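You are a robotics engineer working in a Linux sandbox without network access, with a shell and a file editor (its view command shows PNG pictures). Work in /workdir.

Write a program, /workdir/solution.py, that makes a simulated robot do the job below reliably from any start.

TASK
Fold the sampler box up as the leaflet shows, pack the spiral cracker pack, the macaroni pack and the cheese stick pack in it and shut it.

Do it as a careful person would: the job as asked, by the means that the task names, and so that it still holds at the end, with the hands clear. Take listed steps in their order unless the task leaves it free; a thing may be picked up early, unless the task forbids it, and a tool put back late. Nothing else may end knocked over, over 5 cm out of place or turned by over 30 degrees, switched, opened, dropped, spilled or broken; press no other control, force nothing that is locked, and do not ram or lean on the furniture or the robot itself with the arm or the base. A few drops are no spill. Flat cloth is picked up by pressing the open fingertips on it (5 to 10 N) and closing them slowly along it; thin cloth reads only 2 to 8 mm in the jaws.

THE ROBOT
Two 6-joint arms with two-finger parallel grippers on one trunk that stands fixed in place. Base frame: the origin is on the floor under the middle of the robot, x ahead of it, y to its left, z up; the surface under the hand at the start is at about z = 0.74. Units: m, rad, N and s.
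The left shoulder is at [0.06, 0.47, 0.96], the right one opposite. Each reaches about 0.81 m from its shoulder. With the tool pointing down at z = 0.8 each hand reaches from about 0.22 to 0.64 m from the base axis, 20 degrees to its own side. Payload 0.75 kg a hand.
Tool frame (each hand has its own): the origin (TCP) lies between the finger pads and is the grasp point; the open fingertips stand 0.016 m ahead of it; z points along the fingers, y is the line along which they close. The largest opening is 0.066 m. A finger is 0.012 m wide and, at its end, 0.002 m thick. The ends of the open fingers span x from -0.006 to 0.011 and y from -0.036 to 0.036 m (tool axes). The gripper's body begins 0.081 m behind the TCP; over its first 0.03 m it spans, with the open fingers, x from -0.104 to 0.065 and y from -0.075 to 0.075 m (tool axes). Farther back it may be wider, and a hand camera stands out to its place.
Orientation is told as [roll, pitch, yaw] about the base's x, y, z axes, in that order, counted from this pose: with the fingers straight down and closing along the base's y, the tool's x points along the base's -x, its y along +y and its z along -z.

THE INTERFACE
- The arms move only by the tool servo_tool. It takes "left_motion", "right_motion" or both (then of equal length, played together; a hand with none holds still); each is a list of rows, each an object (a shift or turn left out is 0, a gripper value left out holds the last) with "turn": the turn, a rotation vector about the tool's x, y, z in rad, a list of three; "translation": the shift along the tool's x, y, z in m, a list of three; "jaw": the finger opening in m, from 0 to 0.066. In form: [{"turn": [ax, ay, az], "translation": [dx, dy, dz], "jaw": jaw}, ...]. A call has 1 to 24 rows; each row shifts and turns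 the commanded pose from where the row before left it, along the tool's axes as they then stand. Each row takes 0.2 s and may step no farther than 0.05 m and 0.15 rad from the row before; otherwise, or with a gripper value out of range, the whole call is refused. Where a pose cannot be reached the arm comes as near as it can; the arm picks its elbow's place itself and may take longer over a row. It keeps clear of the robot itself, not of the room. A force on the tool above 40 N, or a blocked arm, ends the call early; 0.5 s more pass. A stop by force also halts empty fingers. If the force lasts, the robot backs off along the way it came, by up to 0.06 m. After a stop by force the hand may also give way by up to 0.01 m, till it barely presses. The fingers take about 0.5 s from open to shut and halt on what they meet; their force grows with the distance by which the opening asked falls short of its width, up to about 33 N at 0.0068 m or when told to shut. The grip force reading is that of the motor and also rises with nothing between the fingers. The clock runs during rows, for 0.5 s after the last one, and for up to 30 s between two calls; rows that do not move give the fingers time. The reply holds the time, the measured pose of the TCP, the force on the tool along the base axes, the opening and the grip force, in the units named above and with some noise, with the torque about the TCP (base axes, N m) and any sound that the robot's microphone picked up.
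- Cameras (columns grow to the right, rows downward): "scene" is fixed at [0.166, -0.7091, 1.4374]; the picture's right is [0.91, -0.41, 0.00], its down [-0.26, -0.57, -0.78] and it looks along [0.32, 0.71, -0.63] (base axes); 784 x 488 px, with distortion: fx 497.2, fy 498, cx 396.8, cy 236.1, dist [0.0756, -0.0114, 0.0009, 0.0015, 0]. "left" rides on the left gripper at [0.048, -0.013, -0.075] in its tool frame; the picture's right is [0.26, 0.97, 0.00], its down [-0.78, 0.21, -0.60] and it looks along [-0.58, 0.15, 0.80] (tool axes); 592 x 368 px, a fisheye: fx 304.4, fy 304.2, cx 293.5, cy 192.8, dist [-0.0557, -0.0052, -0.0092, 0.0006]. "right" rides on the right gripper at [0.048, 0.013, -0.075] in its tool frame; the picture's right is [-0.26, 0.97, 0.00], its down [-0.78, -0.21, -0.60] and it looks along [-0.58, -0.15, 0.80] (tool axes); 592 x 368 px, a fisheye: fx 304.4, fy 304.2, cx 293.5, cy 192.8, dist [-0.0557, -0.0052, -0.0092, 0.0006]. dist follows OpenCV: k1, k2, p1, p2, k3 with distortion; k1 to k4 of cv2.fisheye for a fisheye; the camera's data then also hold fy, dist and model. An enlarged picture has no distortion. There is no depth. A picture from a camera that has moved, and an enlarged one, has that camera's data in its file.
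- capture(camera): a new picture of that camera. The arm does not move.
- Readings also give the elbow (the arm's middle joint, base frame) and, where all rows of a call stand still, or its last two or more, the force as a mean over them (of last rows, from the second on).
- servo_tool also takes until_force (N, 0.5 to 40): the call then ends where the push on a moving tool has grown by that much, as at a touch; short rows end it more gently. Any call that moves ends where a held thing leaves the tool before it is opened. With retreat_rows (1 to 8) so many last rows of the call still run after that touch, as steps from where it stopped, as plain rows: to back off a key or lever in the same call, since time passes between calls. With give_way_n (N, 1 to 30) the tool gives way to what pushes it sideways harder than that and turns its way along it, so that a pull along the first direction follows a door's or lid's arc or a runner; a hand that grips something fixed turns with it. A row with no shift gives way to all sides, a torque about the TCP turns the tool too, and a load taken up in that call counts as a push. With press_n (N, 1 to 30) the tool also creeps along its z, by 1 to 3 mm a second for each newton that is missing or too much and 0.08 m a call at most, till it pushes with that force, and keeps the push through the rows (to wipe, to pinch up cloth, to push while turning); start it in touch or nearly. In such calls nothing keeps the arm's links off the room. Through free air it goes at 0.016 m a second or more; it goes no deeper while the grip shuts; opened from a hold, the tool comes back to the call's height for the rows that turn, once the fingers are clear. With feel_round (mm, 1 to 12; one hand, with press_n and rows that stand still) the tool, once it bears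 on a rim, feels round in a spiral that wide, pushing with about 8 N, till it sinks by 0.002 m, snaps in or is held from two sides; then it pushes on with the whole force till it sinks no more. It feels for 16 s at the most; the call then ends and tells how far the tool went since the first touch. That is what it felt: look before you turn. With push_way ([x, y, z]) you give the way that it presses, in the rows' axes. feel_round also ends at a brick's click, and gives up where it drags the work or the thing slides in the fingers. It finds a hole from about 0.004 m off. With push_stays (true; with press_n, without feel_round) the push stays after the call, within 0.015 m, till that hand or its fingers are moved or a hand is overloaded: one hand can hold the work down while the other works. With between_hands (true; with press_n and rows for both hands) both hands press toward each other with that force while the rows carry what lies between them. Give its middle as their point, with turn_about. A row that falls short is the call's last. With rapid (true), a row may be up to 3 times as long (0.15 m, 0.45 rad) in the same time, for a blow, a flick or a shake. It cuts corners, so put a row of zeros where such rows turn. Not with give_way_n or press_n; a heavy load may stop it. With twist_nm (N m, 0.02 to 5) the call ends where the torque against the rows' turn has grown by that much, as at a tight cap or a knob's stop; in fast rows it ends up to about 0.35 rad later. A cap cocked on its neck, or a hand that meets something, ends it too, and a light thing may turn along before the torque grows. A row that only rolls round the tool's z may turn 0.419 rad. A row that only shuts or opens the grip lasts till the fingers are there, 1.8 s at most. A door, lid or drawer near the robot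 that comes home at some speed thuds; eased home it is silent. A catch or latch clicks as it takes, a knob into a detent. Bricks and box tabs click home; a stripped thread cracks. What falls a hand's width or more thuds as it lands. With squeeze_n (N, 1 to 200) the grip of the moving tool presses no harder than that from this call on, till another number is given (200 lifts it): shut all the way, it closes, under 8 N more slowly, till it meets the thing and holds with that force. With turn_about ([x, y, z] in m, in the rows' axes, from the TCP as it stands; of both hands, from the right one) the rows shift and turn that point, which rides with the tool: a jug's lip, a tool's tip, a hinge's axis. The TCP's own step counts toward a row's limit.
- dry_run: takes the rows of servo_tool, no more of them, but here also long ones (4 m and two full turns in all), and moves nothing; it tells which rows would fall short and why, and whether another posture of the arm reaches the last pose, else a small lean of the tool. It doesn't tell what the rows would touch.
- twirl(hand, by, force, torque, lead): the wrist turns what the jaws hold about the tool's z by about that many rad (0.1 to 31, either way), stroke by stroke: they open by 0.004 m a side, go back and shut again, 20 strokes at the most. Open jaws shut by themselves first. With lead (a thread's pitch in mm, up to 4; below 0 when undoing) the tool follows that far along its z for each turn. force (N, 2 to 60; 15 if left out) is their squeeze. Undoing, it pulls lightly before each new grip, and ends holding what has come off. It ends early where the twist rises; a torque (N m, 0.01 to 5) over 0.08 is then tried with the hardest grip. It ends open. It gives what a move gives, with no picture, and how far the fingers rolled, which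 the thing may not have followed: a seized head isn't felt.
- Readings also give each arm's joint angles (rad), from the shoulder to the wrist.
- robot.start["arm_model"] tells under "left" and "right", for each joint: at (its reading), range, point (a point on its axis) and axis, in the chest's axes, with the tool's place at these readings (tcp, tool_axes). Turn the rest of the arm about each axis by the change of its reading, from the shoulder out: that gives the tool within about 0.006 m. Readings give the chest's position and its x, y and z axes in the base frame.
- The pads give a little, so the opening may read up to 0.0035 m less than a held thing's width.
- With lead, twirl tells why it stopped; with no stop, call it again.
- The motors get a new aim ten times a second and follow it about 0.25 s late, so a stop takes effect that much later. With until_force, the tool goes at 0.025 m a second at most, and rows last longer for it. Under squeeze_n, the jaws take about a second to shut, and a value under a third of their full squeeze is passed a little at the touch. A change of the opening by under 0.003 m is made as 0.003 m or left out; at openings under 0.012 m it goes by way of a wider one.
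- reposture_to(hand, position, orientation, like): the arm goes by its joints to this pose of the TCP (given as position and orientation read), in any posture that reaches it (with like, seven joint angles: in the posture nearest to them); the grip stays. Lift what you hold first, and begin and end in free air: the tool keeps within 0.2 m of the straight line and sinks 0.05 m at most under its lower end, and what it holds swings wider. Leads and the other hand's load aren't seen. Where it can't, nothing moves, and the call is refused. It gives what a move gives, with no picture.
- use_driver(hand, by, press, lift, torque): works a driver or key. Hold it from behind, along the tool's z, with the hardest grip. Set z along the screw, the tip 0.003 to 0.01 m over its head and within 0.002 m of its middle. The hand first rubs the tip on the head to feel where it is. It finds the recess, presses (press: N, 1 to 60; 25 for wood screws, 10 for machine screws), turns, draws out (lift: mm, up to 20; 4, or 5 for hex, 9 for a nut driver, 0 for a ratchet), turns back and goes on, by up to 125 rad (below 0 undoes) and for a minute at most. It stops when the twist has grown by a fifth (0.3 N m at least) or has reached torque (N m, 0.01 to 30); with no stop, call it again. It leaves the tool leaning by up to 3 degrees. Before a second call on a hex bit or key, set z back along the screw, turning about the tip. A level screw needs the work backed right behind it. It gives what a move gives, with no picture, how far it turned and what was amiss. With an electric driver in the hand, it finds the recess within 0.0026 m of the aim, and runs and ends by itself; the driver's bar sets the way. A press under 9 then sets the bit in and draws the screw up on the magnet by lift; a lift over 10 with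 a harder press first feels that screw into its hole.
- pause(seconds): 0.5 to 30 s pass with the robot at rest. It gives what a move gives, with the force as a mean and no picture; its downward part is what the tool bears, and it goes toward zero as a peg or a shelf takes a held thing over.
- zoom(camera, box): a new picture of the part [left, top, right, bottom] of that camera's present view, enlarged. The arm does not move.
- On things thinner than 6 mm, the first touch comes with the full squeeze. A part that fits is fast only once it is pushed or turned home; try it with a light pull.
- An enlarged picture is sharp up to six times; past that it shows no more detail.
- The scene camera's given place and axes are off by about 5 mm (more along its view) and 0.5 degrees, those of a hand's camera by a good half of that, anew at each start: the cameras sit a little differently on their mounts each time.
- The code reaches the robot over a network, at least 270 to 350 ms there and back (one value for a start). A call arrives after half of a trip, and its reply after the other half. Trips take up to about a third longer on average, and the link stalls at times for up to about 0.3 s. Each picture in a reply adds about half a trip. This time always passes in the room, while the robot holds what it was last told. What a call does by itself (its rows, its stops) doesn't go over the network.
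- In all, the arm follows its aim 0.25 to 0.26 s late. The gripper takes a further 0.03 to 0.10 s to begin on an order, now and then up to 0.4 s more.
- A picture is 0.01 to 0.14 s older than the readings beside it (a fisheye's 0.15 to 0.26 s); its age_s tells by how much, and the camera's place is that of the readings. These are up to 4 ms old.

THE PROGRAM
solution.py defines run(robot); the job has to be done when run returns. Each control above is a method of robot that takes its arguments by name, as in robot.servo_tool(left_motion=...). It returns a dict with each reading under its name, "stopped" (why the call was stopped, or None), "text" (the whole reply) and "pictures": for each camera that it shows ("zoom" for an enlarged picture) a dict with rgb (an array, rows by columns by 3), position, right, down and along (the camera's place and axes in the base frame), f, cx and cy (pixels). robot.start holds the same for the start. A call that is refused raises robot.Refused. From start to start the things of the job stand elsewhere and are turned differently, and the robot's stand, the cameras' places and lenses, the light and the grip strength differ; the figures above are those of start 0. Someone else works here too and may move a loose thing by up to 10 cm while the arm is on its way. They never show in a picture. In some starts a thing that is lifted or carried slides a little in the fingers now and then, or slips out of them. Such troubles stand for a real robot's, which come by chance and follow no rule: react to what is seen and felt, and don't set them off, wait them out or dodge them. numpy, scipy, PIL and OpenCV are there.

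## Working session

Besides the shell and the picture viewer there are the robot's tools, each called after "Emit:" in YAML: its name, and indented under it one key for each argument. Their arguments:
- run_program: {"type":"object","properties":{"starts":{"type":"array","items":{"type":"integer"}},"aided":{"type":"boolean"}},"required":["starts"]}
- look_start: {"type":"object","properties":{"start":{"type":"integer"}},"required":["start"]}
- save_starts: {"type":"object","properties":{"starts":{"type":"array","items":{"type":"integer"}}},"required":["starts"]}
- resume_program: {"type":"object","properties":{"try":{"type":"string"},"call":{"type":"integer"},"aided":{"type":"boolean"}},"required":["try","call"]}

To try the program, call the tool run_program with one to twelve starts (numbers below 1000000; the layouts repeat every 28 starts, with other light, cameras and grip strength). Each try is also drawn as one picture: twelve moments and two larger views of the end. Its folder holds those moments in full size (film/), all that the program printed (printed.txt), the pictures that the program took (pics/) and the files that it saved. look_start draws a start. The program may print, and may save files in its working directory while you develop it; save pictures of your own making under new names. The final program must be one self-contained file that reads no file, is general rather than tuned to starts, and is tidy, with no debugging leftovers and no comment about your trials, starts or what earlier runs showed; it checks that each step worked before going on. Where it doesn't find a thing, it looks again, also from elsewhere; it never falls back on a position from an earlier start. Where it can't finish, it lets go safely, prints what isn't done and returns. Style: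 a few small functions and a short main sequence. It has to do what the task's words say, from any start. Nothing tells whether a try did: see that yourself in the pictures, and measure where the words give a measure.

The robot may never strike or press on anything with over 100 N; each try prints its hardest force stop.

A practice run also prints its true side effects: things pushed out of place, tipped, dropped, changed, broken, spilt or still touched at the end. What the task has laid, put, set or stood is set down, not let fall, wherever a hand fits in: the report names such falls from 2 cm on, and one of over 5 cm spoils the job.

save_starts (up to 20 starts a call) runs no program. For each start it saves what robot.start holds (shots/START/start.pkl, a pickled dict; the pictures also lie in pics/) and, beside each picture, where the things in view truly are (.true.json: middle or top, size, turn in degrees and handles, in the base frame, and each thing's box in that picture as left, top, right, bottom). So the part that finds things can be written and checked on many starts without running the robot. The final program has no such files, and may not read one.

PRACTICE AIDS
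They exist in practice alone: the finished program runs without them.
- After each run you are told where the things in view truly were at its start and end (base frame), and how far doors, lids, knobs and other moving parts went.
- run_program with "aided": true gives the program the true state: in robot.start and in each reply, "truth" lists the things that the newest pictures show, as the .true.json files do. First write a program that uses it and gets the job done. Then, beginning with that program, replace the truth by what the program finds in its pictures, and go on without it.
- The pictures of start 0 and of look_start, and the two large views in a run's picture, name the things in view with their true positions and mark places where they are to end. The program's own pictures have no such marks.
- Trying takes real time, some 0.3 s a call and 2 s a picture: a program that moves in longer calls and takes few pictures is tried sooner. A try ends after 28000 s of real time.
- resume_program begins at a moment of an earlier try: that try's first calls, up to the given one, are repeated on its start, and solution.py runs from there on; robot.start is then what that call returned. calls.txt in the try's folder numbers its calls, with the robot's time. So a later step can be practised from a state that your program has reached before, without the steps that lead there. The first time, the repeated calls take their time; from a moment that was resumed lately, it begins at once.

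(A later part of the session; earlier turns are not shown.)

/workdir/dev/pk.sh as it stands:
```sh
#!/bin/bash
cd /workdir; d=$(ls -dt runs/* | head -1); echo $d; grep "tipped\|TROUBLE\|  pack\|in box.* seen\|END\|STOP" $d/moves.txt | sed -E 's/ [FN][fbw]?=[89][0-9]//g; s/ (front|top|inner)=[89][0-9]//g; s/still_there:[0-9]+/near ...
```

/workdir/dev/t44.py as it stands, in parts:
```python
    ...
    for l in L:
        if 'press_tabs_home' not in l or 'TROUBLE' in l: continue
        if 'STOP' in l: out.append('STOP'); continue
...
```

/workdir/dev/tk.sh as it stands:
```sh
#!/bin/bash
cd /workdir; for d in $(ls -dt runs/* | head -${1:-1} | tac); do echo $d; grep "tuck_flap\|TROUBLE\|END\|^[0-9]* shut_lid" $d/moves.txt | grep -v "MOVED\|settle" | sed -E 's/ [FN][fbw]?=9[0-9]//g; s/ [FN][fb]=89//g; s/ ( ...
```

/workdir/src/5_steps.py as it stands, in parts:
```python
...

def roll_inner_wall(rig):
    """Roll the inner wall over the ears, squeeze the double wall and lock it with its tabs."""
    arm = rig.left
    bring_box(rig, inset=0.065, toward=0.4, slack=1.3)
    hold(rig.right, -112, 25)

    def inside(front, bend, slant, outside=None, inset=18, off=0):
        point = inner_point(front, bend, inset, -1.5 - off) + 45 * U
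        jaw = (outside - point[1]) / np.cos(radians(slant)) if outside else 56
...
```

View /workdir/pics/ends_093.png

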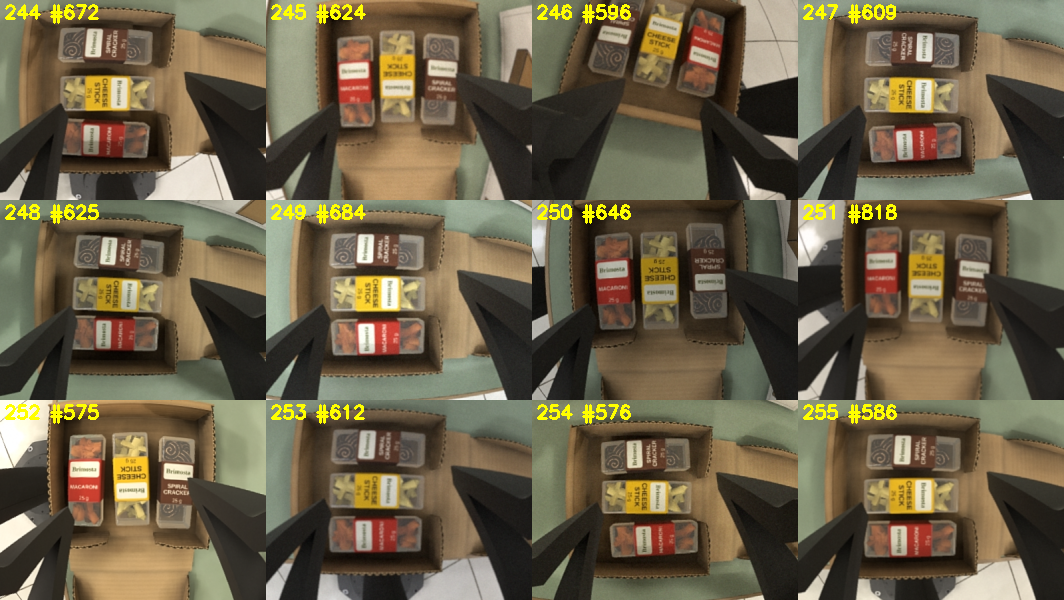

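```bash
cd /workdir && cat dev/t44.py; for s in 250 251; do echo == $s; grep "press_tabs_home\|roll_inner_wall\|TROUBLE" runs/093_start$s/moves.txt | sed -E 's/ [FN][fbw]?=[89][0-9]//g; s/<[a-z_]+//; s/press_tabs_home/pth/; s/roll_inner_wall/riw/' | cut -c1-150 | head -90; done
```

```text
import glob,re,collections
for d in sorted(glob.glob('/workdir/runs/07[5-9]*')+glob.glob('/workdir/runs/08*')+glob.glob('/workdir/runs/09*')):
    try: L=open(d+'/moves.txt').read().split('\n')
    except: continue
    out=[];k=0;on=False;first=None
    for l in L:
        if 'press_tabs_home' not in l or 'TROUBLE' in l: continue
        if 'STOP' in l: out.append('STOP'); continue
        if 'lift:' in l or 'travel:' in l: k=-2; continue
        m=re.match(r'\d+ press_tabs_home:(\d+)\S* l\[',l)
        if m: k+=1
        if re.match(r'\d+ bear\S+press_tabs_home r',l): last=re.search(r'r\[(.*?)\].*?F\[(.*?)\]',l).groups()
        if 'click' in l: out.append(f"{'bear' if k<0 else str(k//4)+'abcR'[k%4]}")
        if re.match(r'\d+ press_tabs_home\S* r\[',l): out.append(f'/ r{last}')
    if out: print(d[14:],' '.join(out))
== 250
256 travel:385 l[46 162 113] e[1 -1 -1] F[-5 2 -0] w55.5 g0 | front=49 top=2 inner=32 (387,35,0.1) 
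  fit 257 locate:914 0.7 m103 w0.00 err [-0.4  3.1  0.1] 
258 riw:1527 l[48 64 45] e[3 -5 6] F[-4 3 5] w36.4 g1 | front=90 top=15 inner=92 (387,35,0.2) 
  STOP 259 riw:1529 stopped in row 4 (left hand): the held thing left the tool; the commanded pose is now the measured one
260 riw:1529 l[49 72 29] e[4 -6 9] F[-3 2 8] w13.0 g23 r[0 -117 2] e[-1 -1 -2] F[1 -2 30] w45.4 g0 | front=91 top=33 inner=132 (387,34,-0.0) 
260 riw:1529 l[49 72 29] e[4 -6 9] F[-3 2 8] w13.0 g23 | front=91 top=33 inner=132 (387,34,-0.0) 
261 riw:1532 l[48 72 28] e[-0 0 -1] F[-1 2 2] w11.7 g20 | front=91 top=39 inner=130 (387,34,-0.1) 
262 riw:1532 l[49 73 29] e[1 1 0] F[-6 7 7] w10.8 g17 | front=91 top=44 inner=128 (387,34,-0.1) 
263 riw:1532 l[49 74 27] e[0 1 -2] F[-7 6 7] w8.8 g28 | front=91 top=52 inner=125 (387,34,-0.1) 
264 lift:1014 r[-1 -119 91] e[-1 -1 -4] F[-1 -1 -3] w45.5 g0 | front=91 top=56 inner=123 back=-1 (388,34,-0.0) 
265 travel:385 r[-57 72 123] e[-2 -2 -4] F[-3 -8 0] w0.0 g22 | front=91 top=58 inner=122 back=-1 (388,33,0.2) 
  fit 266 locate:914 0.7 m75 w0.00 err [-1.4  2.   0.3] 
267 press:1037 r[-54 73 60] e[1 -1 -4] F[-1 1 2] w0.0 g22 | front=91 top=58 inner=121 back=-1 (388,33,-0.2) 
273 pth:1492 l[50 77 27] e[1 0 -0] F[-6 5 -2] w8.7 g6 | front=90 top=60 inner=119 back=-1 (388,33,-0.2) 
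274 bear:1026 r[-55 74 53] e[0 -0 -4] F[-0 -0 30] w0.0 g22 | front=90 top=68 inner=112 back=-1 (389,33,0.0) 
275 pth:1497 l[50 77 26] e[1 0 -1] F[-3 3 -1] w9.2 g3 | front=90 top=70 inner=110 back=-1 (389,34,0.0) 
276 pth:1497 l[49 79 17] e[-0 2 -10] F[3 -4 14] w8.9 g10 | front=90 top=71 inner=109 (389,34,0.3) 
277 pth:1497 l[49 79 17] e[-0 2 -10] F[5 -5 20] w8.3 g28 | front=90 top=71 inner=109 (389,34,0.3) 
278 pth:1498 l[49 79 22] e[-0 2 -5] F[7 -5 -2] w15.3 g0 | front=90 top=70 inner=108 (389,34,0.3) 
279 pth:1497 l[48 78 22] e[-1 1 -5] F[6 -5 -1] w10.0 g2 | front=90 top=70 inner=109 (389,35,0.5) 
280 pth:1497 l[48 78 22] e[-1 1 -5] F[2 -1 19] w9.3 g15 | front=90 top=70 inner=109 (389,35,0.5) 
281 pth:1497 l[49 79 22] e[-0 2 -4] F[2 -1 27] w8.3 g27 | front=90 top=70 inner=110 (389,35,0.5) 
282 pth:1498 l[51 76 27] e[2 -1 -0] F[-2 3 -2] w15.3 g0 | front=90 top=70 inner=108 (389,35,0.5) 
283 pth:1497 l[52 77 27] e[3 -0 0] F[-1 2 -1] w9.8 g4 | front=90 top=70 inner=109 (388,34,-0.2) 
284 pth:1497 l[50 78 18] e[1 1 -9] F[4 -4 15] w9.7 g10 | front=90 top=70 inner=109 (388,34,-0.2) 
285 pth:1497 l[50 78 17] e[1 2 -10] F[7 -6 22] w8.3 g28 | front=90 top=70 inner=110 (388,34,-0.2) 
286 pth:1498 l[49 78 22] e[-1 1 -5] F[7 -5 -3] w15.2 g0 | front=90 top=70 inner=109 (388,34,-0.2) 
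287 pth:1497 l[49 79 23] e[-0 2 -4] F[3 -2 -1] w9.9 g3 | front=90 top=70 inner=109 (389,35,0.3) 
288 pth:1497 l[48 79 23] e[-1 2 -4] F[1 -1 20] w9.2 g15 | front=90 top=70 inner=109 (389,35,0.3) 
289 pth:1497 l[48 79 22] e[-1 2 -5] F[1 -1 27] w8.3 g28 | front=90 top=70 inner=110 (389,35,0.3) 
290 pth:1498 l[51 77 24] e[2 -0 -3] F[1 -0 -2] w15.3 g0 | front=90 top=70 inner=109 (389,35,0.3) 
291 pth:1497 l[51 78 24] e[2 1 -3] F[-0 1 -0] w9.8 g3 | front=90 top=70 inner=109 (388,34,-0.2) 
292 pth:1497 l[50 78 18] e[1 1 -9] F[4 -4 15] w9.6 g11 | front=90 top=70 inner=109 (388,34,-0.2) 
293 pth:1497 l[49 78 17] e[0 2 -9] F[0 0 21] w8.3 g28 | front=90 top=70 inner=110 (388,34,-0.2) 
294 pth:1498 l[49 77 21] e[-0 0 -6] F[7 -6 -3] w15.2 g0 | front=90 top=70 inner=108 (388,34,-0.2) 
295 pth:1497 l[47 78 22] e[-2 1 -5] F[2 -2 -1] w9.9 g3 | front=90 top=70 inner=109 (388,35,-0.1) 
296 pth:1497 l[47 79 18] e[-2 2 -9] F[2 -2 15] w9.6 g11 | front=90 top=70 inner=109 (389,35,0.3) 
297 pth:1497 l[47 79 17] e[-2 2 -10] F[3 -2 22] w8.3 g28 | front=90 top=70 inner=110 (388,35,0.1) 
298 pth:1498 l[48 78 21] e[-1 2 -6] F[6 -6 -2] w15.2 g0 | front=90 top=71 inner=107 (388,35,0.1) 
299 pth:1501 r[-86 37 136] e[-0 -1 3] F[3 6 -2] w0.0 g23 | front=90 top=60 inner=111 (388,37,0.5) 
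300 riw:1540 l[47 94 85] e[-1 1 -6] F[5 -6 -2] w66.0 g0 | front=52 top=40 inner=75 (388,36,0.6) 
  TROUBLE 300 the tabs do not click home pth:1502:1536<lock_front:1551 | front=52 top=40 inner=75
315 travel:385 l[44 99 88] e[-1 -4 -1] F[-4 2 2] w66.0 g0 | front=52 top=40 inner=75 (388,36,0.5) 
  fit 316 locate:914 1.0 m105 w0.00 err [ 1.  -1.2  0.1] 
317 riw:1527 l[50 70 40] e[5 2 1] F[-3 5 4] w36.2 g1 | front=86 top=41 inner=76 (388,36,0.5) 
318 riw:1529 l[49 80 22] e[4 1 2] F[-6 7 5] w8.3 g16 | front=90 top=60 inner=120 (388,36,0.5) 
319 riw:1532 l[49 80 22] e[0 -0 0] F[-6 6 9] w8.3 g16 | front=90 top=60 inner=119 (388,36,0.5) 
320 lift:1014 r[-1 -110 92] e[1 1 -3] F[-0 -1 -2] w44.0 g0 | front=90 top=60 inner=119 (388,36,0.5) 
321 travel:385 r[-57 73 123] e[-2 -1 -4] F[-2 -6 1] w0.0 g22 | front=90 top=60 inner=119 (388,36,0.5) 
  fit 322 locate:914 0.6 m93 w0.00 err [-1.   0.1  0.3] 
323 press:1037 r[-55 74 61] e[0 -0 -3] F[-0 0 2] w0.0 g22 | front=90 top=60 inner=119 (388,36,0.5) 
328 pth:1492 l[52 79 22] e[0 -0 -0] F[-6 4 -1] w8.4 g17 | front=90 top=63 inner=117 (389,36,0.3) 
329 bear:1026 r[-54 70 52] e[1 -4 -5] F[-2 -5 30] w0.0 g22 | front=90 top=64 inner=116 (389,36,0.5) 
330 pth:1497 l[53 78 22] e[1 -0 -0] F[-4 3 -1] w8.5 g17 | front=90 top=66 inner=114 (389,36,0.2) 
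331 pth:1497 l[52 79 21] e[0 0 -1] F[-3 2 22] w8.5 g17 | front=90 top=66 inner=114 (389,36,0.2) 
332 pth:1497 l[52 79 18] e[0 0 -4] F[-3 2 26] w8.3 g28 | front=90 top=66 inner=114 (389,36,0.2) 
333 pth:1498 l[51 77 19] e[-1 -2 -4] F[7 -7 -2] w15.0 g0 | front=90 top=58 inner=117 (381,35,0.1) 
334 pth:1497 l[50 78 18] e[-2 -0 -4] F[4 -4 -0] w9.0 g5 | front=90 top=60 inner=120 (380,35,0.3) 
335 pth:1497 l[48 80 10] e[-4 1 -12] F[-1 -0 14] w8.7 g11 | front=90 top=61 inner=119 (379,36,1.0) 
336 pth:1497 l[48 80 11] e[-4 1 -11] F[4 -5 21] w8.3 g28 | front=90 top=61 inner=119 (379,36,1.0) 
337 pth:1498 l[48 76 16] e[-4 -3 -6] F[6 -7 -2] w15.7 g1 | front=90 top=57 inner=115 (378,36,0.7) 
338 pth:1497 l[48 76 17] e[-4 -3 -6] F[5 -5 -0] w13.5 g2 | front=90 top=57 inner=117 (378,35,0.6) 
339 pth:1497 l[47 78 11] e[-5 -0 -12] F[3 -5 15] w8.5 g14 | front=90 top=60 inner=119 (376,35,0.6) 
340 pth:1497 l[47 79 10] e[-5 -0 -13] F[2 -3 20] w8.6 g15 | front=90 top=61 inner=118 (376,35,0.6) 
341 pth:1498 l[46 75 15] e[-6 -4 -7] F[6 -8 -4] w15.1 g2 | front=90 top=58 inner=114 (376,35,0.7) 
342 pth:1497 l[46 76 15] e[-6 -2 -7] F[5 -7 -0] w9.7 g3 | front=90 top=59 inner=119 (375,34,0.3) 
343 pth:1497 l[44 78 11] e[-8 -0 -11] F[-2 -0 14] w8.6 g14 | front=90 top=60 inner=119 (374,35,0.6) 
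344 pth:1497 l[44 78 9] e[-8 -0 -13] F[2 -3 20] w8.6 g14 | front=90 top=61 inner=118 (374,35,0.6) 
345 pth:1498 l[44 73 15] e[-7 -5 -8] F[6 -8 1] w15.2 g2 | front=90 top=58 inner=114 (374,34,0.3) 
346 pth:1497 l[44 74 15] e[-8 -5 -8] F[5 -7 0] w12.4 g3 | front=90 top=58 inner=117 (374,34,0.0) 
347 pth:1497 l[44 77 10] e[-8 -2 -12] F[-2 -0 14] w8.6 g13 | front=90 top=60 inner=119 (373,34,-0.0) 
348 pth:1497 l[43 77 8] e[-9 -1 -14] F[-1 -1 20] w8.3 g28 | front=90 top=61 inner=119 (373,34,0.0) 
349 pth:1498 l[42 72 14] e[-10 -7 -9] F[5 -8 -4] w13.6 g2 | front=90 top=57 inner=117 (371,32,-0.3) 
350 pth:1497 l[42 73 14] e[-10 -6 -8] F[4 -7 -0] w13.6 g2 | front=90 top=57 inner=117 (371,32,-0.3) 
351 pth:1497 l[41 75 10] e[-11 -4 -13] F[-4 1 15] w8.7 g12 | front=90 top=60 inner=119 (370,33,-0.4) 
352 pth:1497 l[41 75 7] e[-11 -3 -15] F[1 -5 20] w8.3 g28 | front=90 top=61 inner=119 (370,33,-0.4) 
353 pth:1498 l[40 72 13] e[-12 -7 -10] F[2 -6 -4] w13.3 g2 | front=90 top=58 inner=117 (370,32,-0.6) 
354 pth:1501 r[-85 36 136] e[1 -2 2] F[4 7 -1] w0.0 g22 | front=90 top=57 inner=116 (379,38,1.1) 
355 riw:1540 l[48 95 81] e[0 1 -5] F[6 -5 -2] w66.0 g0 | front=52 top=40 inner=75 (379,35,1.3) 
  TROUBLE 355 the tabs do not click home pth:1502:1536<lock_front:1551 | front=52 top=40 inner=75
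370 travel:385 l[42 98 88] e[-3 -6 -2] F[-3 2 2] w66.0 g0 | front=52 inner=75 (379,35,1.1) 
  fit 371 locate:914 1.2 m98 w0.00 err [ 3.6 -3.2 -0. ] top=43/40 inner=79/75
372 riw:1527 l[48 70 39] e[3 2 -0] F[-4 4 3] w36.3 g1 | front=90 top=41 inner=76 (379,35,1.0) 
  STOP 373 riw:1529 stopped in row 8 (left hand): the held thing left the tool; the commanded pose is now the measured one
374 riw:1529 l[50 82 21] e[5 3 1] F[-3 4 0] w8.3 g20 r[-4 -111 1] e[-1 -1 -3] F[2 2 24] w43.9 g0 | front=90 top=60 inner=120 (379,35,1.0) 
374 riw:1529 l[50 82 21] e[5 3 1] F[-3 4 0] w8.3 g20 | front=90 top=60 inner=120 (379,35,1.0) 
375 riw:1532 l[50 82 20] e[-0 0 -1] F[4 -5 7] w8.3 g20 | front=90 top=60 inner=120 (379,35,1.0) 
376 lift:1014 r[-6 -113 90] e[-2 -2 -5] F[-1 -1 -2] w44.0 g0 | front=90 top=60 inner=119 (379,35,1.0) 
377 travel:385 r[-57 72 122] e[-2 -2 -5] F[-2 -7 -0] w0.0 g22 | front=90 top=60 inner=119 (379,35,1.0) 
  fit 378 locate:914 0.5 m110 w0.00 err [-1.7  1.3  0.1] 
== 251
302 travel:385 l[44 163 114] e[-1 1 -1] F[-6 3 1] w55.7 g0 | front=49 top=2 inner=33 (428,41,-0.2) 
  fit 303 locate:914 0.8 m107 w0.00 err [ 2.3  0.8 -0.2] 
304 riw:1527 l[46 66 44] e[1 -2 4] F[-5 3 5] w38.0 g0 | front=91 top=16 inner=92 (428,41,-0.2) 
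305 riw:1529 l[49 74 30] e[4 -4 10] F[-8 6 11] w13.0 g26 | front=91 top=32 inner=133 (428,41,-0.4) 
306 riw:1532 l[50 76 28] e[0 2 -2] F[-10 8 9] w11.3 g20 | front=91 top=41 inner=129 (428,41,-0.4) 
307 riw:1532 l[50 77 27] e[0 1 -1] F[-9 7 8] w8.4 g33 | front=91 top=54 inner=124 (428,41,-0.4) 
308 lift:1014 r[-4 -119 94] e[0 -3 -1] F[-2 -0 -3] w43.5 g0 | front=91 top=57 inner=122 (429,41,-0.5) 
309 travel:385 r[-55 72 132] e[0 -2 5] F[-5 -10 0] w0.0 g26 | front=91 top=58 inner=122 (429,41,-0.6) 
  fit 310 locate:914 0.4 m107 w0.00 err [-0.7  2.3  0.5] 
311 press:1037 r[-54 74 67] e[1 0 3] F[-0 1 2] w0.0 g26 | front=91 top=58 inner=121 (429,41,-0.7) 
315 pth:1492 l[52 76 27] e[1 -0 0] F[-3 1 5] w8.7 g7 | front=90 top=60 inner=119 (429,41,-0.9) 
316 bear:1026 r[-54 72 55] e[1 -2 -2] F[-0 -0 34] w0.0 g25 | front=90 top=67 inner=113 (429,41,-0.9) 
317 pth:1497 l[53 77 26] e[1 1 -1] F[-5 3 2] w9.0 g4 | front=90 top=70 inner=110 (429,41,-0.9) 
318 pth:1497 l[51 77 18] e[-0 1 -10] F[6 -7 13] w9.0 g10 | front=90 top=71 inner=109 (429,41,-0.9) 
319 pth:1497 l[51 77 17] e[-0 1 -11] F[3 -4 20] w8.1 g33 | front=90 top=71 inner=109 (429,41,-0.9) 
  STOP 320 pth:1498 stopped in row 3 (right hand): the force on the tool passed its limit at 41 N (the readings are from after the stop); the commande
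320 pth:1498 l[50 76 16] e[0 0 0] F[2 -1 -0] w8.1 g33 | front=90 top=71 inner=109 (429,40,-0.7) 
  MOVED 321 sampler box riw:1540<traced [0.426 0.042 0.741] [0.444 0.039 0.769] -355 seen at 320
321 riw:1540 l[47 94 78] e[-3 4 -8] F[8 -8 -3] w66.1 g0 | front=49 top=44 inner=79 (447,37,6.2) 
  TROUBLE 321 stopped in row 3 (right hand): the force on the tool passed its limit at 41 N (the readings are from after the stop); the commanded pose
388 travel:385 l[46 100 89] e[1 -3 -1] F[-4 2 3] w66.1 g0 | front=48 top=40 inner=73 (425,42,3.6) 
  fit 389 locate:914 0.9 m100 w0.00 err [ 1.1 -1.4 -0.2] 
390 riw:1527 l[48 70 39] e[3 2 -1] F[-4 5 3] w36.2 g1 | front=85 top=43 inner=78 (425,42,3.5) 
391 riw:1529 l[50 79 23] e[5 1 3] F[-7 7 6] w8.1 g24 | front=90 top=59 inner=120 (425,42,3.6) 
392 riw:1532 l[50 79 23] e[-0 -0 1] F[-3 3 12] w8.1 g25 | front=90 top=60 inner=120 (425,42,3.6) 
393 lift:1014 r[0 -112 92] e[1 2 -3] F[-0 -0 -5] w44.1 g0 | front=90 top=60 inner=119 (426,42,3.5) 
394 travel:385 r[-54 77 131] e[1 3 4] F[-4 -9 0] w0.0 g26 | front=90 top=60 inner=119 (426,41,3.5) 
  fit 395 locate:914 0.3 m75 w0.00 err [-0.7  1.8  0.1] 
396 press:1037 r[-55 75 67] e[-0 1 3] F[2 1 2] w0.0 g25 | front=90 top=60 inner=119 (426,41,3.4) 
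400 pth:1492 l[51 77 23] e[1 0 0] F[-6 7 -2] w8.1 g24 | front=90 top=61 inner=118 (426,41,3.2) 
401 bear:1026 r[-56 74 55] e[-1 -0 -2] F[-2 -5 32] w0.0 g26 | front=90 top=61 inner=118 (426,41,3.4) 
402 pth:1497 l[51 76 24] e[1 -1 1] F[-4 4 -3] w8.1 g24 | front=90 top=62 inner=118 (426,41,3.1) 
403 pth:1497 l[52 77 23] e[2 -0 -1] F[-0 2 21] w8.4 g24 | front=90 top=68 inner=112 (426,41,3.2) 
404 pth:1497 l[52 77 22] e[2 1 -1] F[5 -3 28] w8.4 g25 | front=90 top=71 inner=110 (426,41,3.4) 
405 pth:1498 l[49 74 22] e[-1 -3 -1] F[6 -5 -2] w15.4 g0 | front=90 top=72 inner=107 (426,41,3.4) 
406 pth:1497 l[48 76 21] e[-2 -1 -3] F[4 -3 -0] w9.3 g4 | front=90 top=89 inner=92 (426,40,3.1) : click, click stops so far: 1
407 pth:1497 l[47 78 9] e[-3 1 -14] F[-0 -1 13] w9.0 g8 | front=90 top=94 inner=87 (427,41,3.8) 
408 pth:1497 l[47 77 9] e[-3 1 -14] F[3 -3 18] w8.1 g33 | front=90 top=94 inner=87 (427,41,3.8) 
409 pth:1498 l[49 73 21] e[-1 -3 -3] F[6 -5 -3] w15.4 g0 | front=90 top=94 inner=86 (426,41,3.6) 
410 pth:1497 l[49 76 22] e[-1 -1 -1] F[-1 1 -0] w9.3 g4 | front=90 top=94 inner=86 (426,41,3.1) 
411 pth:1497 l[47 77 12] e[-3 1 -12] F[4 -6 13] w9.0 g9 | front=90 top=94 inner=86 (426,41,3.4) 
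412 pth:1497 l[48 77 12] e[-2 0 -12] F[4 -5 21] w8.4 g33 | front=90 top=94 inner=86 (426,41,3.7) 
413 pth:1498 l[49 76 19] e[-1 -1 -4] F[5 -6 -3] w15.4 g0 | front=90 top=94 inner=86 (426,41,3.7) 
414 pth:1501 r[-85 38 133] e[1 -0 -1] F[4 7 -1] w0.0 g26 | front=90 top=93 inner=86 (426,41,3.5) 
416 riw:1543 l[50 75 85] e[0 -0 -6] F[-1 0 -2] w40.3 g0 | front=90 top=93 inner=86 (426,41,3.6) 
  TROUBLE 634 the macaroni pack keeps moving pick_up:1267:1340<put_in:1391 | front=90 top=92 inner=87 flap=56
```

```bash
cd /workdir && python3 dev/t44.py | grep -v "^07[5-6]" | cut -c1-200; ls runs | tail -30 | tr '\n' ' '
```

```text
078_start209 1a / r('-55 74 56', '-2 -1 34')
078_start210 0b / r('-53 75 55', '0 2 35')
078_start211 0b / r('-56 71 53', '-4 -7 33')
078_start212 1a / r('-53 73 55', '-0 -2 34')
078_start213 0b / r('-55 74 54', '-3 -7 31')
078_start214 0b / r('-56 73 55', '0 -2 32')
078_start215 1b / r('-53 73 56', '-2 -3 32')
078_start217 1a / r('-55 72 56', '-6 -11 33')
078_start218 1b / r('-56 73 57', '-2 -5 33')
078_start219 bear / r('-56 74 55', '-2 -3 34')
081_start220 0b / r('-55 73 54', '-3 -7 33')
081_start221 bear / r('-56 73 51', '-2 -4 32')
081_start222 / r('-53 70 54', '-3 -8 30') 1b / r('-54 72 55', '0 -1 31')
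081_start223 2a / r('-53 74 55', '-6 -12 33')
081_start224 1b / r('-55 75 55', '0 1 30')
081_start225 2a / r('-53 73 55', '-3 -6 34')
081_start226 STOP 1a / r('-56 74 56', '-0 1 30')
081_start227 4b / r('-55 75 54', '0 4 35')
081_start228 1b / r('-55 76 55', '-1 -5 32')
081_start229 0b / r('-55 74 57', '-0 -1 32')
081_start230 1b / r('-56 73 55', '0 -0 31')
081_start231 1b STOP
084_start232 0b / r('-53 73 56', '-0 -3 30')
084_start233 1b / r('-55 73 53', '-1 -3 31')
084_start234 0b / r('-56 76 55', '1 3 36')
084_start235 0b / r('-55 76 56', '-2 -6 37')
084_start236 5b / r('-54 73 55', '1 1 30')
084_start237 2b / r('-53 73 57', '-3 -2 33')
084_start238 2a / r('-56 74 57', '-0 -2 33')
084_start239 STOP 0b / r('-55 75 56', '-3 -5 34')
084_start240 0b / r('-55 74 56', '-3 -6 34')
084_start241 0b / r('-55 75 55', '0 1 31')
084_start242 2b / r('-56 74 55', '-2 -4 34')
084_start243 0b / r('-53 74 55', '-3 -6 32')
093_start244 2a / r('-57 74 53', '-0 -2 33')
093_start245 1a / r('-54 75 57', '-1 0 35')
093_start246 1a / r('-53 74 56', '-2 -6 34')
093_start247 4a / r('-56 75 55', '1 5 36')
093_start248 1a / r('-54 75 56', '-0 -2 32')
093_start249 / r('-57 73 53', '-1 -5 34') 3b / r('-55 74 54', '-1 -4 32')
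093_start250 / r('-55 74 53', '-0 -0 30') / r('-54 70 52', '-2 -5 30') 0b / r('-56 75 53', '0 -3 33')
093_start251 STOP 1a / r('-56 74 55', '-2 -5 32')
093_start252 2a / r('-55 75 57', '-2 -4 33')
093_start253 bear / r('-54 73 52', '2 5 32')
093_start254 0b / r('-52 73 55', '-0 4 34')
093_start255 bear / r('-53 72 53', '1 -0 31')
084_start234 084_start235 084_start236 084_start237 084_start238 084_start239 084_start240 084_start241 084_start242 084_start243 085_start239 086_start239 087_start239 088_start239 089_start232 090_start232 091_start232 092_start232 093_start244 093_start245 093_start246 093_start247 093_start248 093_start249 093_start250 093_start251 093_start252 093_start253 093_start254 093_start255 
```

```bash
cd /workdir && for s in 249; do echo == $s; grep "press_tabs_home\|TROUBLE" runs/093_start$s/moves.txt | sed -E 's/ [FN][fbw]?=[89][0-9]//g; s/<[a-z_]+//; s/press_tabs_home/pth/; s/roll_inner_wall/riw/' | cut -c1-130 | head -60; done; grep "press_tabs_home" runs/093_start250/moves.txt | tail -24 | sed -E 's/ [FN][fbw]?=[89][0-9]//g; s/<[a-z_]+//; s/press_tabs_home/pth/; s/roll_inner_wall/riw/' | cut -c1-130; sed -n '/^Start\|truly, parts/p' runs/093_start250/printed.txt | head -3; ls runs/093_start250 | head -40
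```

```text
== 249
322 lift:1014 r[-1 -115 94] e[-1 1 -1] F[-0 -0 -3] w43.9 g0 | front=91 top=56 inner=123 back=-1 (390,32,0.0) 
323 travel:385 r[-57 76 126] e[-2 2 -1] F[-2 -6 1] w0.0 g0 | front=91 top=58 inner=122 back=-1 (390,32,-0.2) 
  fit 324 locate:914 0.8 m75 w0.00 err [-1.8  2.6  0.3] 
325 press:1037 r[-58 74 64] e[-3 0 -0] F[-0 1 2] w0.0 g0 | front=91 top=58 inner=121 back=-1 (390,32,-0.3) 
331 pth:1492 l[49 76 26] e[0 -0 0] F[-5 4 -2] w8.8 g6 | front=90 top=60 inner=120 back=-1 (390,32,-0.3) 
332 bear:1026 r[-57 73 53] e[-2 -1 -4] F[-1 -5 34] w0.0 g0 | front=90 top=68 inner=112 (390,32,-0.3) 
333 pth:1497 l[50 76 27] e[1 -0 1] F[-2 2 -1] w9.2 g4 | front=90 top=70 inner=110 (390,32,-0.3) 
334 pth:1497 l[48 77 15] e[-1 1 -11] F[5 -6 12] w8.8 g8 | front=90 top=71 inner=109 (391,33,0.4) 
335 pth:1497 l[48 77 15] e[-2 1 -11] F[2 -2 18] w8.2 g31 | front=90 top=71 inner=109 (391,33,0.4) 
336 pth:1498 l[50 76 22] e[0 -0 -4] F[6 -4 -2] w15.3 g0 | front=90 top=70 inner=108 back=-1 (391,33,0.4) 
337 pth:1497 l[50 77 22] e[1 0 -3] F[7 -6 -0] w9.9 g4 | front=90 top=70 inner=108 back=-1 (390,33,-0.1) 
338 pth:1497 l[50 77 22] e[1 0 -3] F[5 -4 19] w9.5 g16 | front=90 top=70 inner=109 (390,33,-0.1) 
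339 pth:1497 l[50 77 23] e[1 1 -3] F[5 -4 28] w8.2 g30 | front=90 top=71 inner=109 (390,33,-0.1) 
340 pth:1498 l[49 77 22] e[-0 1 -3] F[7 -6 -3] w15.3 g0 | front=90 top=70 inner=108 back=-1 (390,33,-0.1) 
341 pth:1497 l[48 77 22] e[-1 1 -4] F[7 -6 -0] w9.9 g4 | front=90 top=70 inner=109 back=-1 (390,33,-0.1) 
342 pth:1497 l[47 77 15] e[-2 1 -11] F[4 -4 12] w9.9 g9 | front=90 top=70 inner=109 (390,33,-0.1) 
343 pth:1497 l[47 78 15] e[-2 1 -11] F[7 -6 20] w8.2 g31 | front=90 top=70 inner=110 (390,33,-0.1) 
344 pth:1498 l[48 75 22] e[-1 -1 -4] F[3 -3 -3] w15.3 g0 | front=90 top=70 inner=108 back=-1 (390,33,-0.1) 
345 pth:1497 l[49 76 23] e[-0 -0 -3] F[2 -2 -1] w9.9 g3 | front=90 top=70 inner=109 back=-1 (390,33,-0.5) 
346 pth:1497 l[47 77 16] e[-2 0 -10] F[6 -5 12] w9.9 g9 | front=90 top=70 inner=109 (390,33,-0.5) 
347 pth:1497 l[47 77 15] e[-2 1 -11] F[4 -3 20] w8.2 g32 | front=90 top=70 inner=110 (389,33,-0.7) 
348 pth:1498 l[47 75 21] e[-2 -1 -5] F[1 0 -4] w15.3 g0 | front=90 top=70 inner=108 (389,33,-0.7) 
349 pth:1497 l[47 76 21] e[-2 -0 -4] F[1 -1 -1] w9.9 g4 | front=90 top=70 inner=109 back=-1 (389,33,-0.7) 
350 pth:1497 l[46 76 14] e[-3 -0 -12] F[4 -4 12] w9.9 g9 | front=90 top=70 inner=109 (389,33,-0.7) 
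351 pth:1497 l[47 77 14] e[-2 1 -12] F[5 -5 21] w8.2 g31 | front=90 top=70 inner=110 (389,33,-0.7) 
352 pth:1498 l[46 76 20] e[-3 -1 -6] F[7 -5 -3] w15.3 g0 | front=90 top=70 inner=108 (389,33,-0.7) 
353 pth:1497 l[45 76 21] e[-4 -0 -5] F[2 -2 -1] w9.9 g5 | front=90 top=70 inner=109 (389,33,-0.7) 
354 pth:1497 l[45 77 20] e[-4 0 -5] F[-3 3 20] w9.2 g17 | front=90 top=70 inner=109 (389,33,-0.7) 
355 pth:1497 l[46 78 20] e[-3 1 -6] F[2 -2 27] w8.2 g30 | front=90 top=71 inner=109 (389,33,-0.7) 
356 pth:1498 l[45 75 20] e[-4 -1 -6] F[-2 3 -2] w15.3 g0 | front=90 top=70 inner=109 (389,33,-0.7) 
357 pth:1501 r[-85 40 133] e[1 1 -1] F[3 7 -1] w0.0 g0 | front=89 top=61 inner=109 (391,34,-0.3) 
  TROUBLE 358 the tabs do not click home pth:1502:1536<lock_front:1551 | front=52 top=40 inner=73
378 lift:1014 r[-1 -113 92] e[-0 -1 -3] F[-1 -0 -4] w43.9 g0 | front=90 top=60 inner=119 (391,31,-0.3) 
379 travel:385 r[-54 73 125] e[1 -1 -2] F[-3 -9 1] w0.0 g24 | front=90 top=60 inner=119 (391,31,-0.3) 
  fit 380 locate:914 0.6 m111 w0.00 err [-1.3  2.5  0. ] 
381 press:1037 r[-53 72 63] e[2 -2 -1] F[1 1 2] w0.0 g24 | front=90 top=60 inner=119 (391,31,-0.3) 
386 pth:1492 l[48 76 24] e[-1 0 0] F[-7 6 -5] w8.2 g23 | front=90 top=62 inner=118 back=-1 (391,31,-0.3) 
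387 bear:1026 r[-55 74 54] e[-0 -0 -3] F[-1 -4 32] w0.0 g24 | front=90 top=62 inner=118 (391,31,-0.3) 
388 pth:1497 l[49 76 25] e[1 0 2] F[-5 5 -5] w8.2 g23 | front=90 top=62 inner=117 (391,31,-0.3) 
389 pth:1497 l[50 77 23] e[1 1 -0] F[0 -0 21] w8.2 g23 | front=90 top=69 inner=111 (391,31,-0.3) 
390 pth:1497 l[49 77 22] e[0 1 -1] F[0 -0 27] w8.5 g23 | front=90 top=71 inner=109 (391,31,-0.3) 
391 pth:1498 l[50 75 23] e[1 -1 0] F[6 -5 -1] w15.3 g0 | front=90 top=70 inner=108 (391,31,-0.3) 
392 pth:1497 l[49 76 22] e[1 -0 -1] F[5 -3 -0] w9.9 g3 | front=90 top=70 inner=109 (391,31,-0.5) 
393 pth:1497 l[45 77 11] e[-3 1 -12] F[3 -3 13] w9.9 g10 | front=90 top=70 inner=109 (392,32,0.1) 
394 pth:1497 l[46 77 11] e[-3 1 -12] F[6 -5 20] w8.2 g31 | front=90 top=70 inner=110 (391,32,-0.1) 
395 pth:1498 l[46 75 19] e[-2 -1 -5] F[3 -3 -3] w15.3 g0 | front=90 top=70 inner=108 (391,32,-0.1) 
396 pth:1497 l[47 76 20] e[-2 -0 -3] F[3 -2 -1] w9.9 g4 | front=90 top=71 inner=108 (391,31,-0.6) 
397 pth:1497 l[45 76 11] e[-4 0 -12] F[4 -5 12] w8.8 g9 | front=90 top=71 inner=109 (391,31,-0.5) 
398 pth:1497 l[45 76 11] e[-4 -0 -12] F[3 -3 19] w8.2 g31 | front=90 top=71 inner=109 (391,31,-0.5) 
399 pth:1498 l[46 74 19] e[-2 -2 -4] F[3 -3 -3] w15.3 g0 | front=90 top=72 inner=107 (391,31,-0.7) 
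400 pth:1497 l[47 75 20] e[-1 -1 -3] F[1 -1 -1] w9.9 g4 | front=90 top=72 inner=107 (390,31,-1.0) 
401 pth:1497 l[47 76 17] e[-1 -0 -6] F[4 -5 17] w8.8 g16 | front=90 top=93 inner=87 (390,31,-1.0) : click, click
402 pth:1497 l[48 76 15] e[-1 0 -8] F[1 -2 21] w8.2 g31 | front=90 top=94 inner=86 (390,31,-1.0) 
403 pth:1498 l[46 76 17] e[-3 0 -6] F[8 -6 -2] w15.3 g0 | front=90 top=94 inner=86 (390,31,-1.0) 
404 pth:1497 l[45 77 17] e[-4 0 -6] F[7 -6 -1] w9.2 g5 | front=90 top=94 inner=86 (391,32,-0.3) 
405 pth:1497 l[45 77 12] e[-4 1 -11] F[4 -5 12] w8.8 g9 | front=90 top=94 inner=86 (391,32,-0.3) 
406 pth:1497 l[46 77 12] e[-3 1 -12] F[6 -6 19] w8.2 g32 | front=90 top=94 inner=86 (391,32,-0.3) 
407 pth:1498 l[46 76 18] e[-2 -0 -5] F[-0 0 -3] w15.3 g0 | front=90 top=94 inner=86 (391,32,-0.3) 
408 pth:1501 r[-85 39 132] e[1 1 -2] F[3 7 -2] w0.0 g24 | front=90 top=93 inner=86 (391,32,-0.3) 
347 pth:1497 l[44 77 10] e[-8 -2 -12] F[-2 -0 14] w8.6 g13 | front=90 top=60 inner=119 (373,34,-0.0) 
348 pth:1497 l[43 77 8] e[-9 -1 -14] F[-1 -1 20] w8.3 g28 | front=90 top=61 inner=119 (373,34,0.0) 
349 pth:1498 l[42 72 14] e[-10 -7 -9] F[5 -8 -4] w13.6 g2 | front=90 top=57 inner=117 (371,32,-0.3) 
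350 pth:1497 l[42 73 14] e[-10 -6 -8] F[4 -7 -0] w13.6 g2 | front=90 top=57 inner=117 (371,32,-0.3) 
351 pth:1497 l[41 75 10] e[-11 -4 -13] F[-4 1 15] w8.7 g12 | front=90 top=60 inner=119 (370,33,-0.4) 
352 pth:1497 l[41 75 7] e[-11 -3 -15] F[1 -5 20] w8.3 g28 | front=90 top=61 inner=119 (370,33,-0.4) 
353 pth:1498 l[40 72 13] e[-12 -7 -10] F[2 -6 -4] w13.3 g2 | front=90 top=58 inner=117 (370,32,-0.6) 
354 pth:1501 r[-85 36 136] e[1 -2 2] F[4 7 -1] w0.0 g22 | front=90 top=57 inner=116 (379,38,1.1) 
  TROUBLE 355 the tabs do not click home pth:1502:1536<lock_front:1551 | front=52 top=40 inner=75
376 lift:1014 r[-6 -113 90] e[-2 -2 -5] F[-1 -1 -2] w44.0 g0 | front=90 top=60 inner=119 (379,35,1.0) 
377 travel:385 r[-57 72 122] e[-2 -2 -5] F[-2 -7 -0] w0.0 g22 | front=90 top=60 inner=119 (379,35,1.0) 
  fit 378 locate:914 0.5 m110 w0.00 err [-1.7  1.3  0.1] 
379 press:1037 r[-53 72 62] e[2 -2 -2] F[0 1 3] w0.0 g22 | front=90 top=60 inner=119 (379,35,1.1) 
384 pth:1492 l[55 78 19] e[0 1 0] F[6 -6 -2] w8.3 g20 | front=90 top=62 inner=118 back=-1 (379,35,1.4) 
385 bear:1026 r[-56 75 53] e[-1 1 -4] F[0 -3 33] w0.0 g22 | front=90 top=62 inner=117 back=-1 (380,36,1.6) 
386 pth:1497 l[54 79 19] e[-1 1 -0] F[3 -3 -4] w8.3 g20 | front=90 top=64 inner=116 back=-1 (380,36,1.6) 
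387 pth:1497 l[54 80 11] e[-1 2 -8] F[3 -4 14] w8.9 g9 | front=90 top=90 inner=90 (380,37,1.8) : click, click
388 pth:1497 l[54 80 11] e[-1 2 -8] F[3 -3 19] w8.3 g28 | front=90 top=91 inner=90 (380,37,1.8) 
389 pth:1498 l[54 79 16] e[-1 1 -4] F[1 0 -3] w15.3 g0 | front=90 top=92 inner=89 (380,37,1.8) 
390 pth:1497 l[54 79 17] e[-1 1 -3] F[1 -1 -1] w9.2 g4 | front=90 top=92 inner=88 (379,36,1.2) 
391 pth:1497 l[54 79 12] e[-1 1 -7] F[4 -5 14] w8.9 g10 | front=90 top=94 inner=87 (379,36,1.4) 
392 pth:1497 l[54 79 12] e[-1 2 -8] F[3 -3 21] w8.3 g28 | front=90 top=94 inner=86 (379,36,1.4) 
393 pth:1498 l[54 79 17] e[-1 1 -2] F[-0 0 -2] w15.3 g0 | front=90 top=94 inner=86 (379,36,1.4) 
394 pth:1501 r[-85 37 130] e[1 -1 -4] F[3 7 -1] w0.0 g21 | front=90 top=93 inner=86 (379,36,1.4) 
calls.txt
film
film.png
log.txt
moves.txt
pics
printed.txt
solution.py
step00.pkl
step01.pkl
step02.pkl
step03.pkl
step04.pkl
step05.pkl
step06.pkl
step07.pkl
step08.pkl
step09.pkl
step10.pkl
step11.pkl
step12.pkl
step13.pkl
step14.pkl
step15.pkl
step16.pkl
step17.pkl
step18.pkl
stops.txt
views.pkl
```

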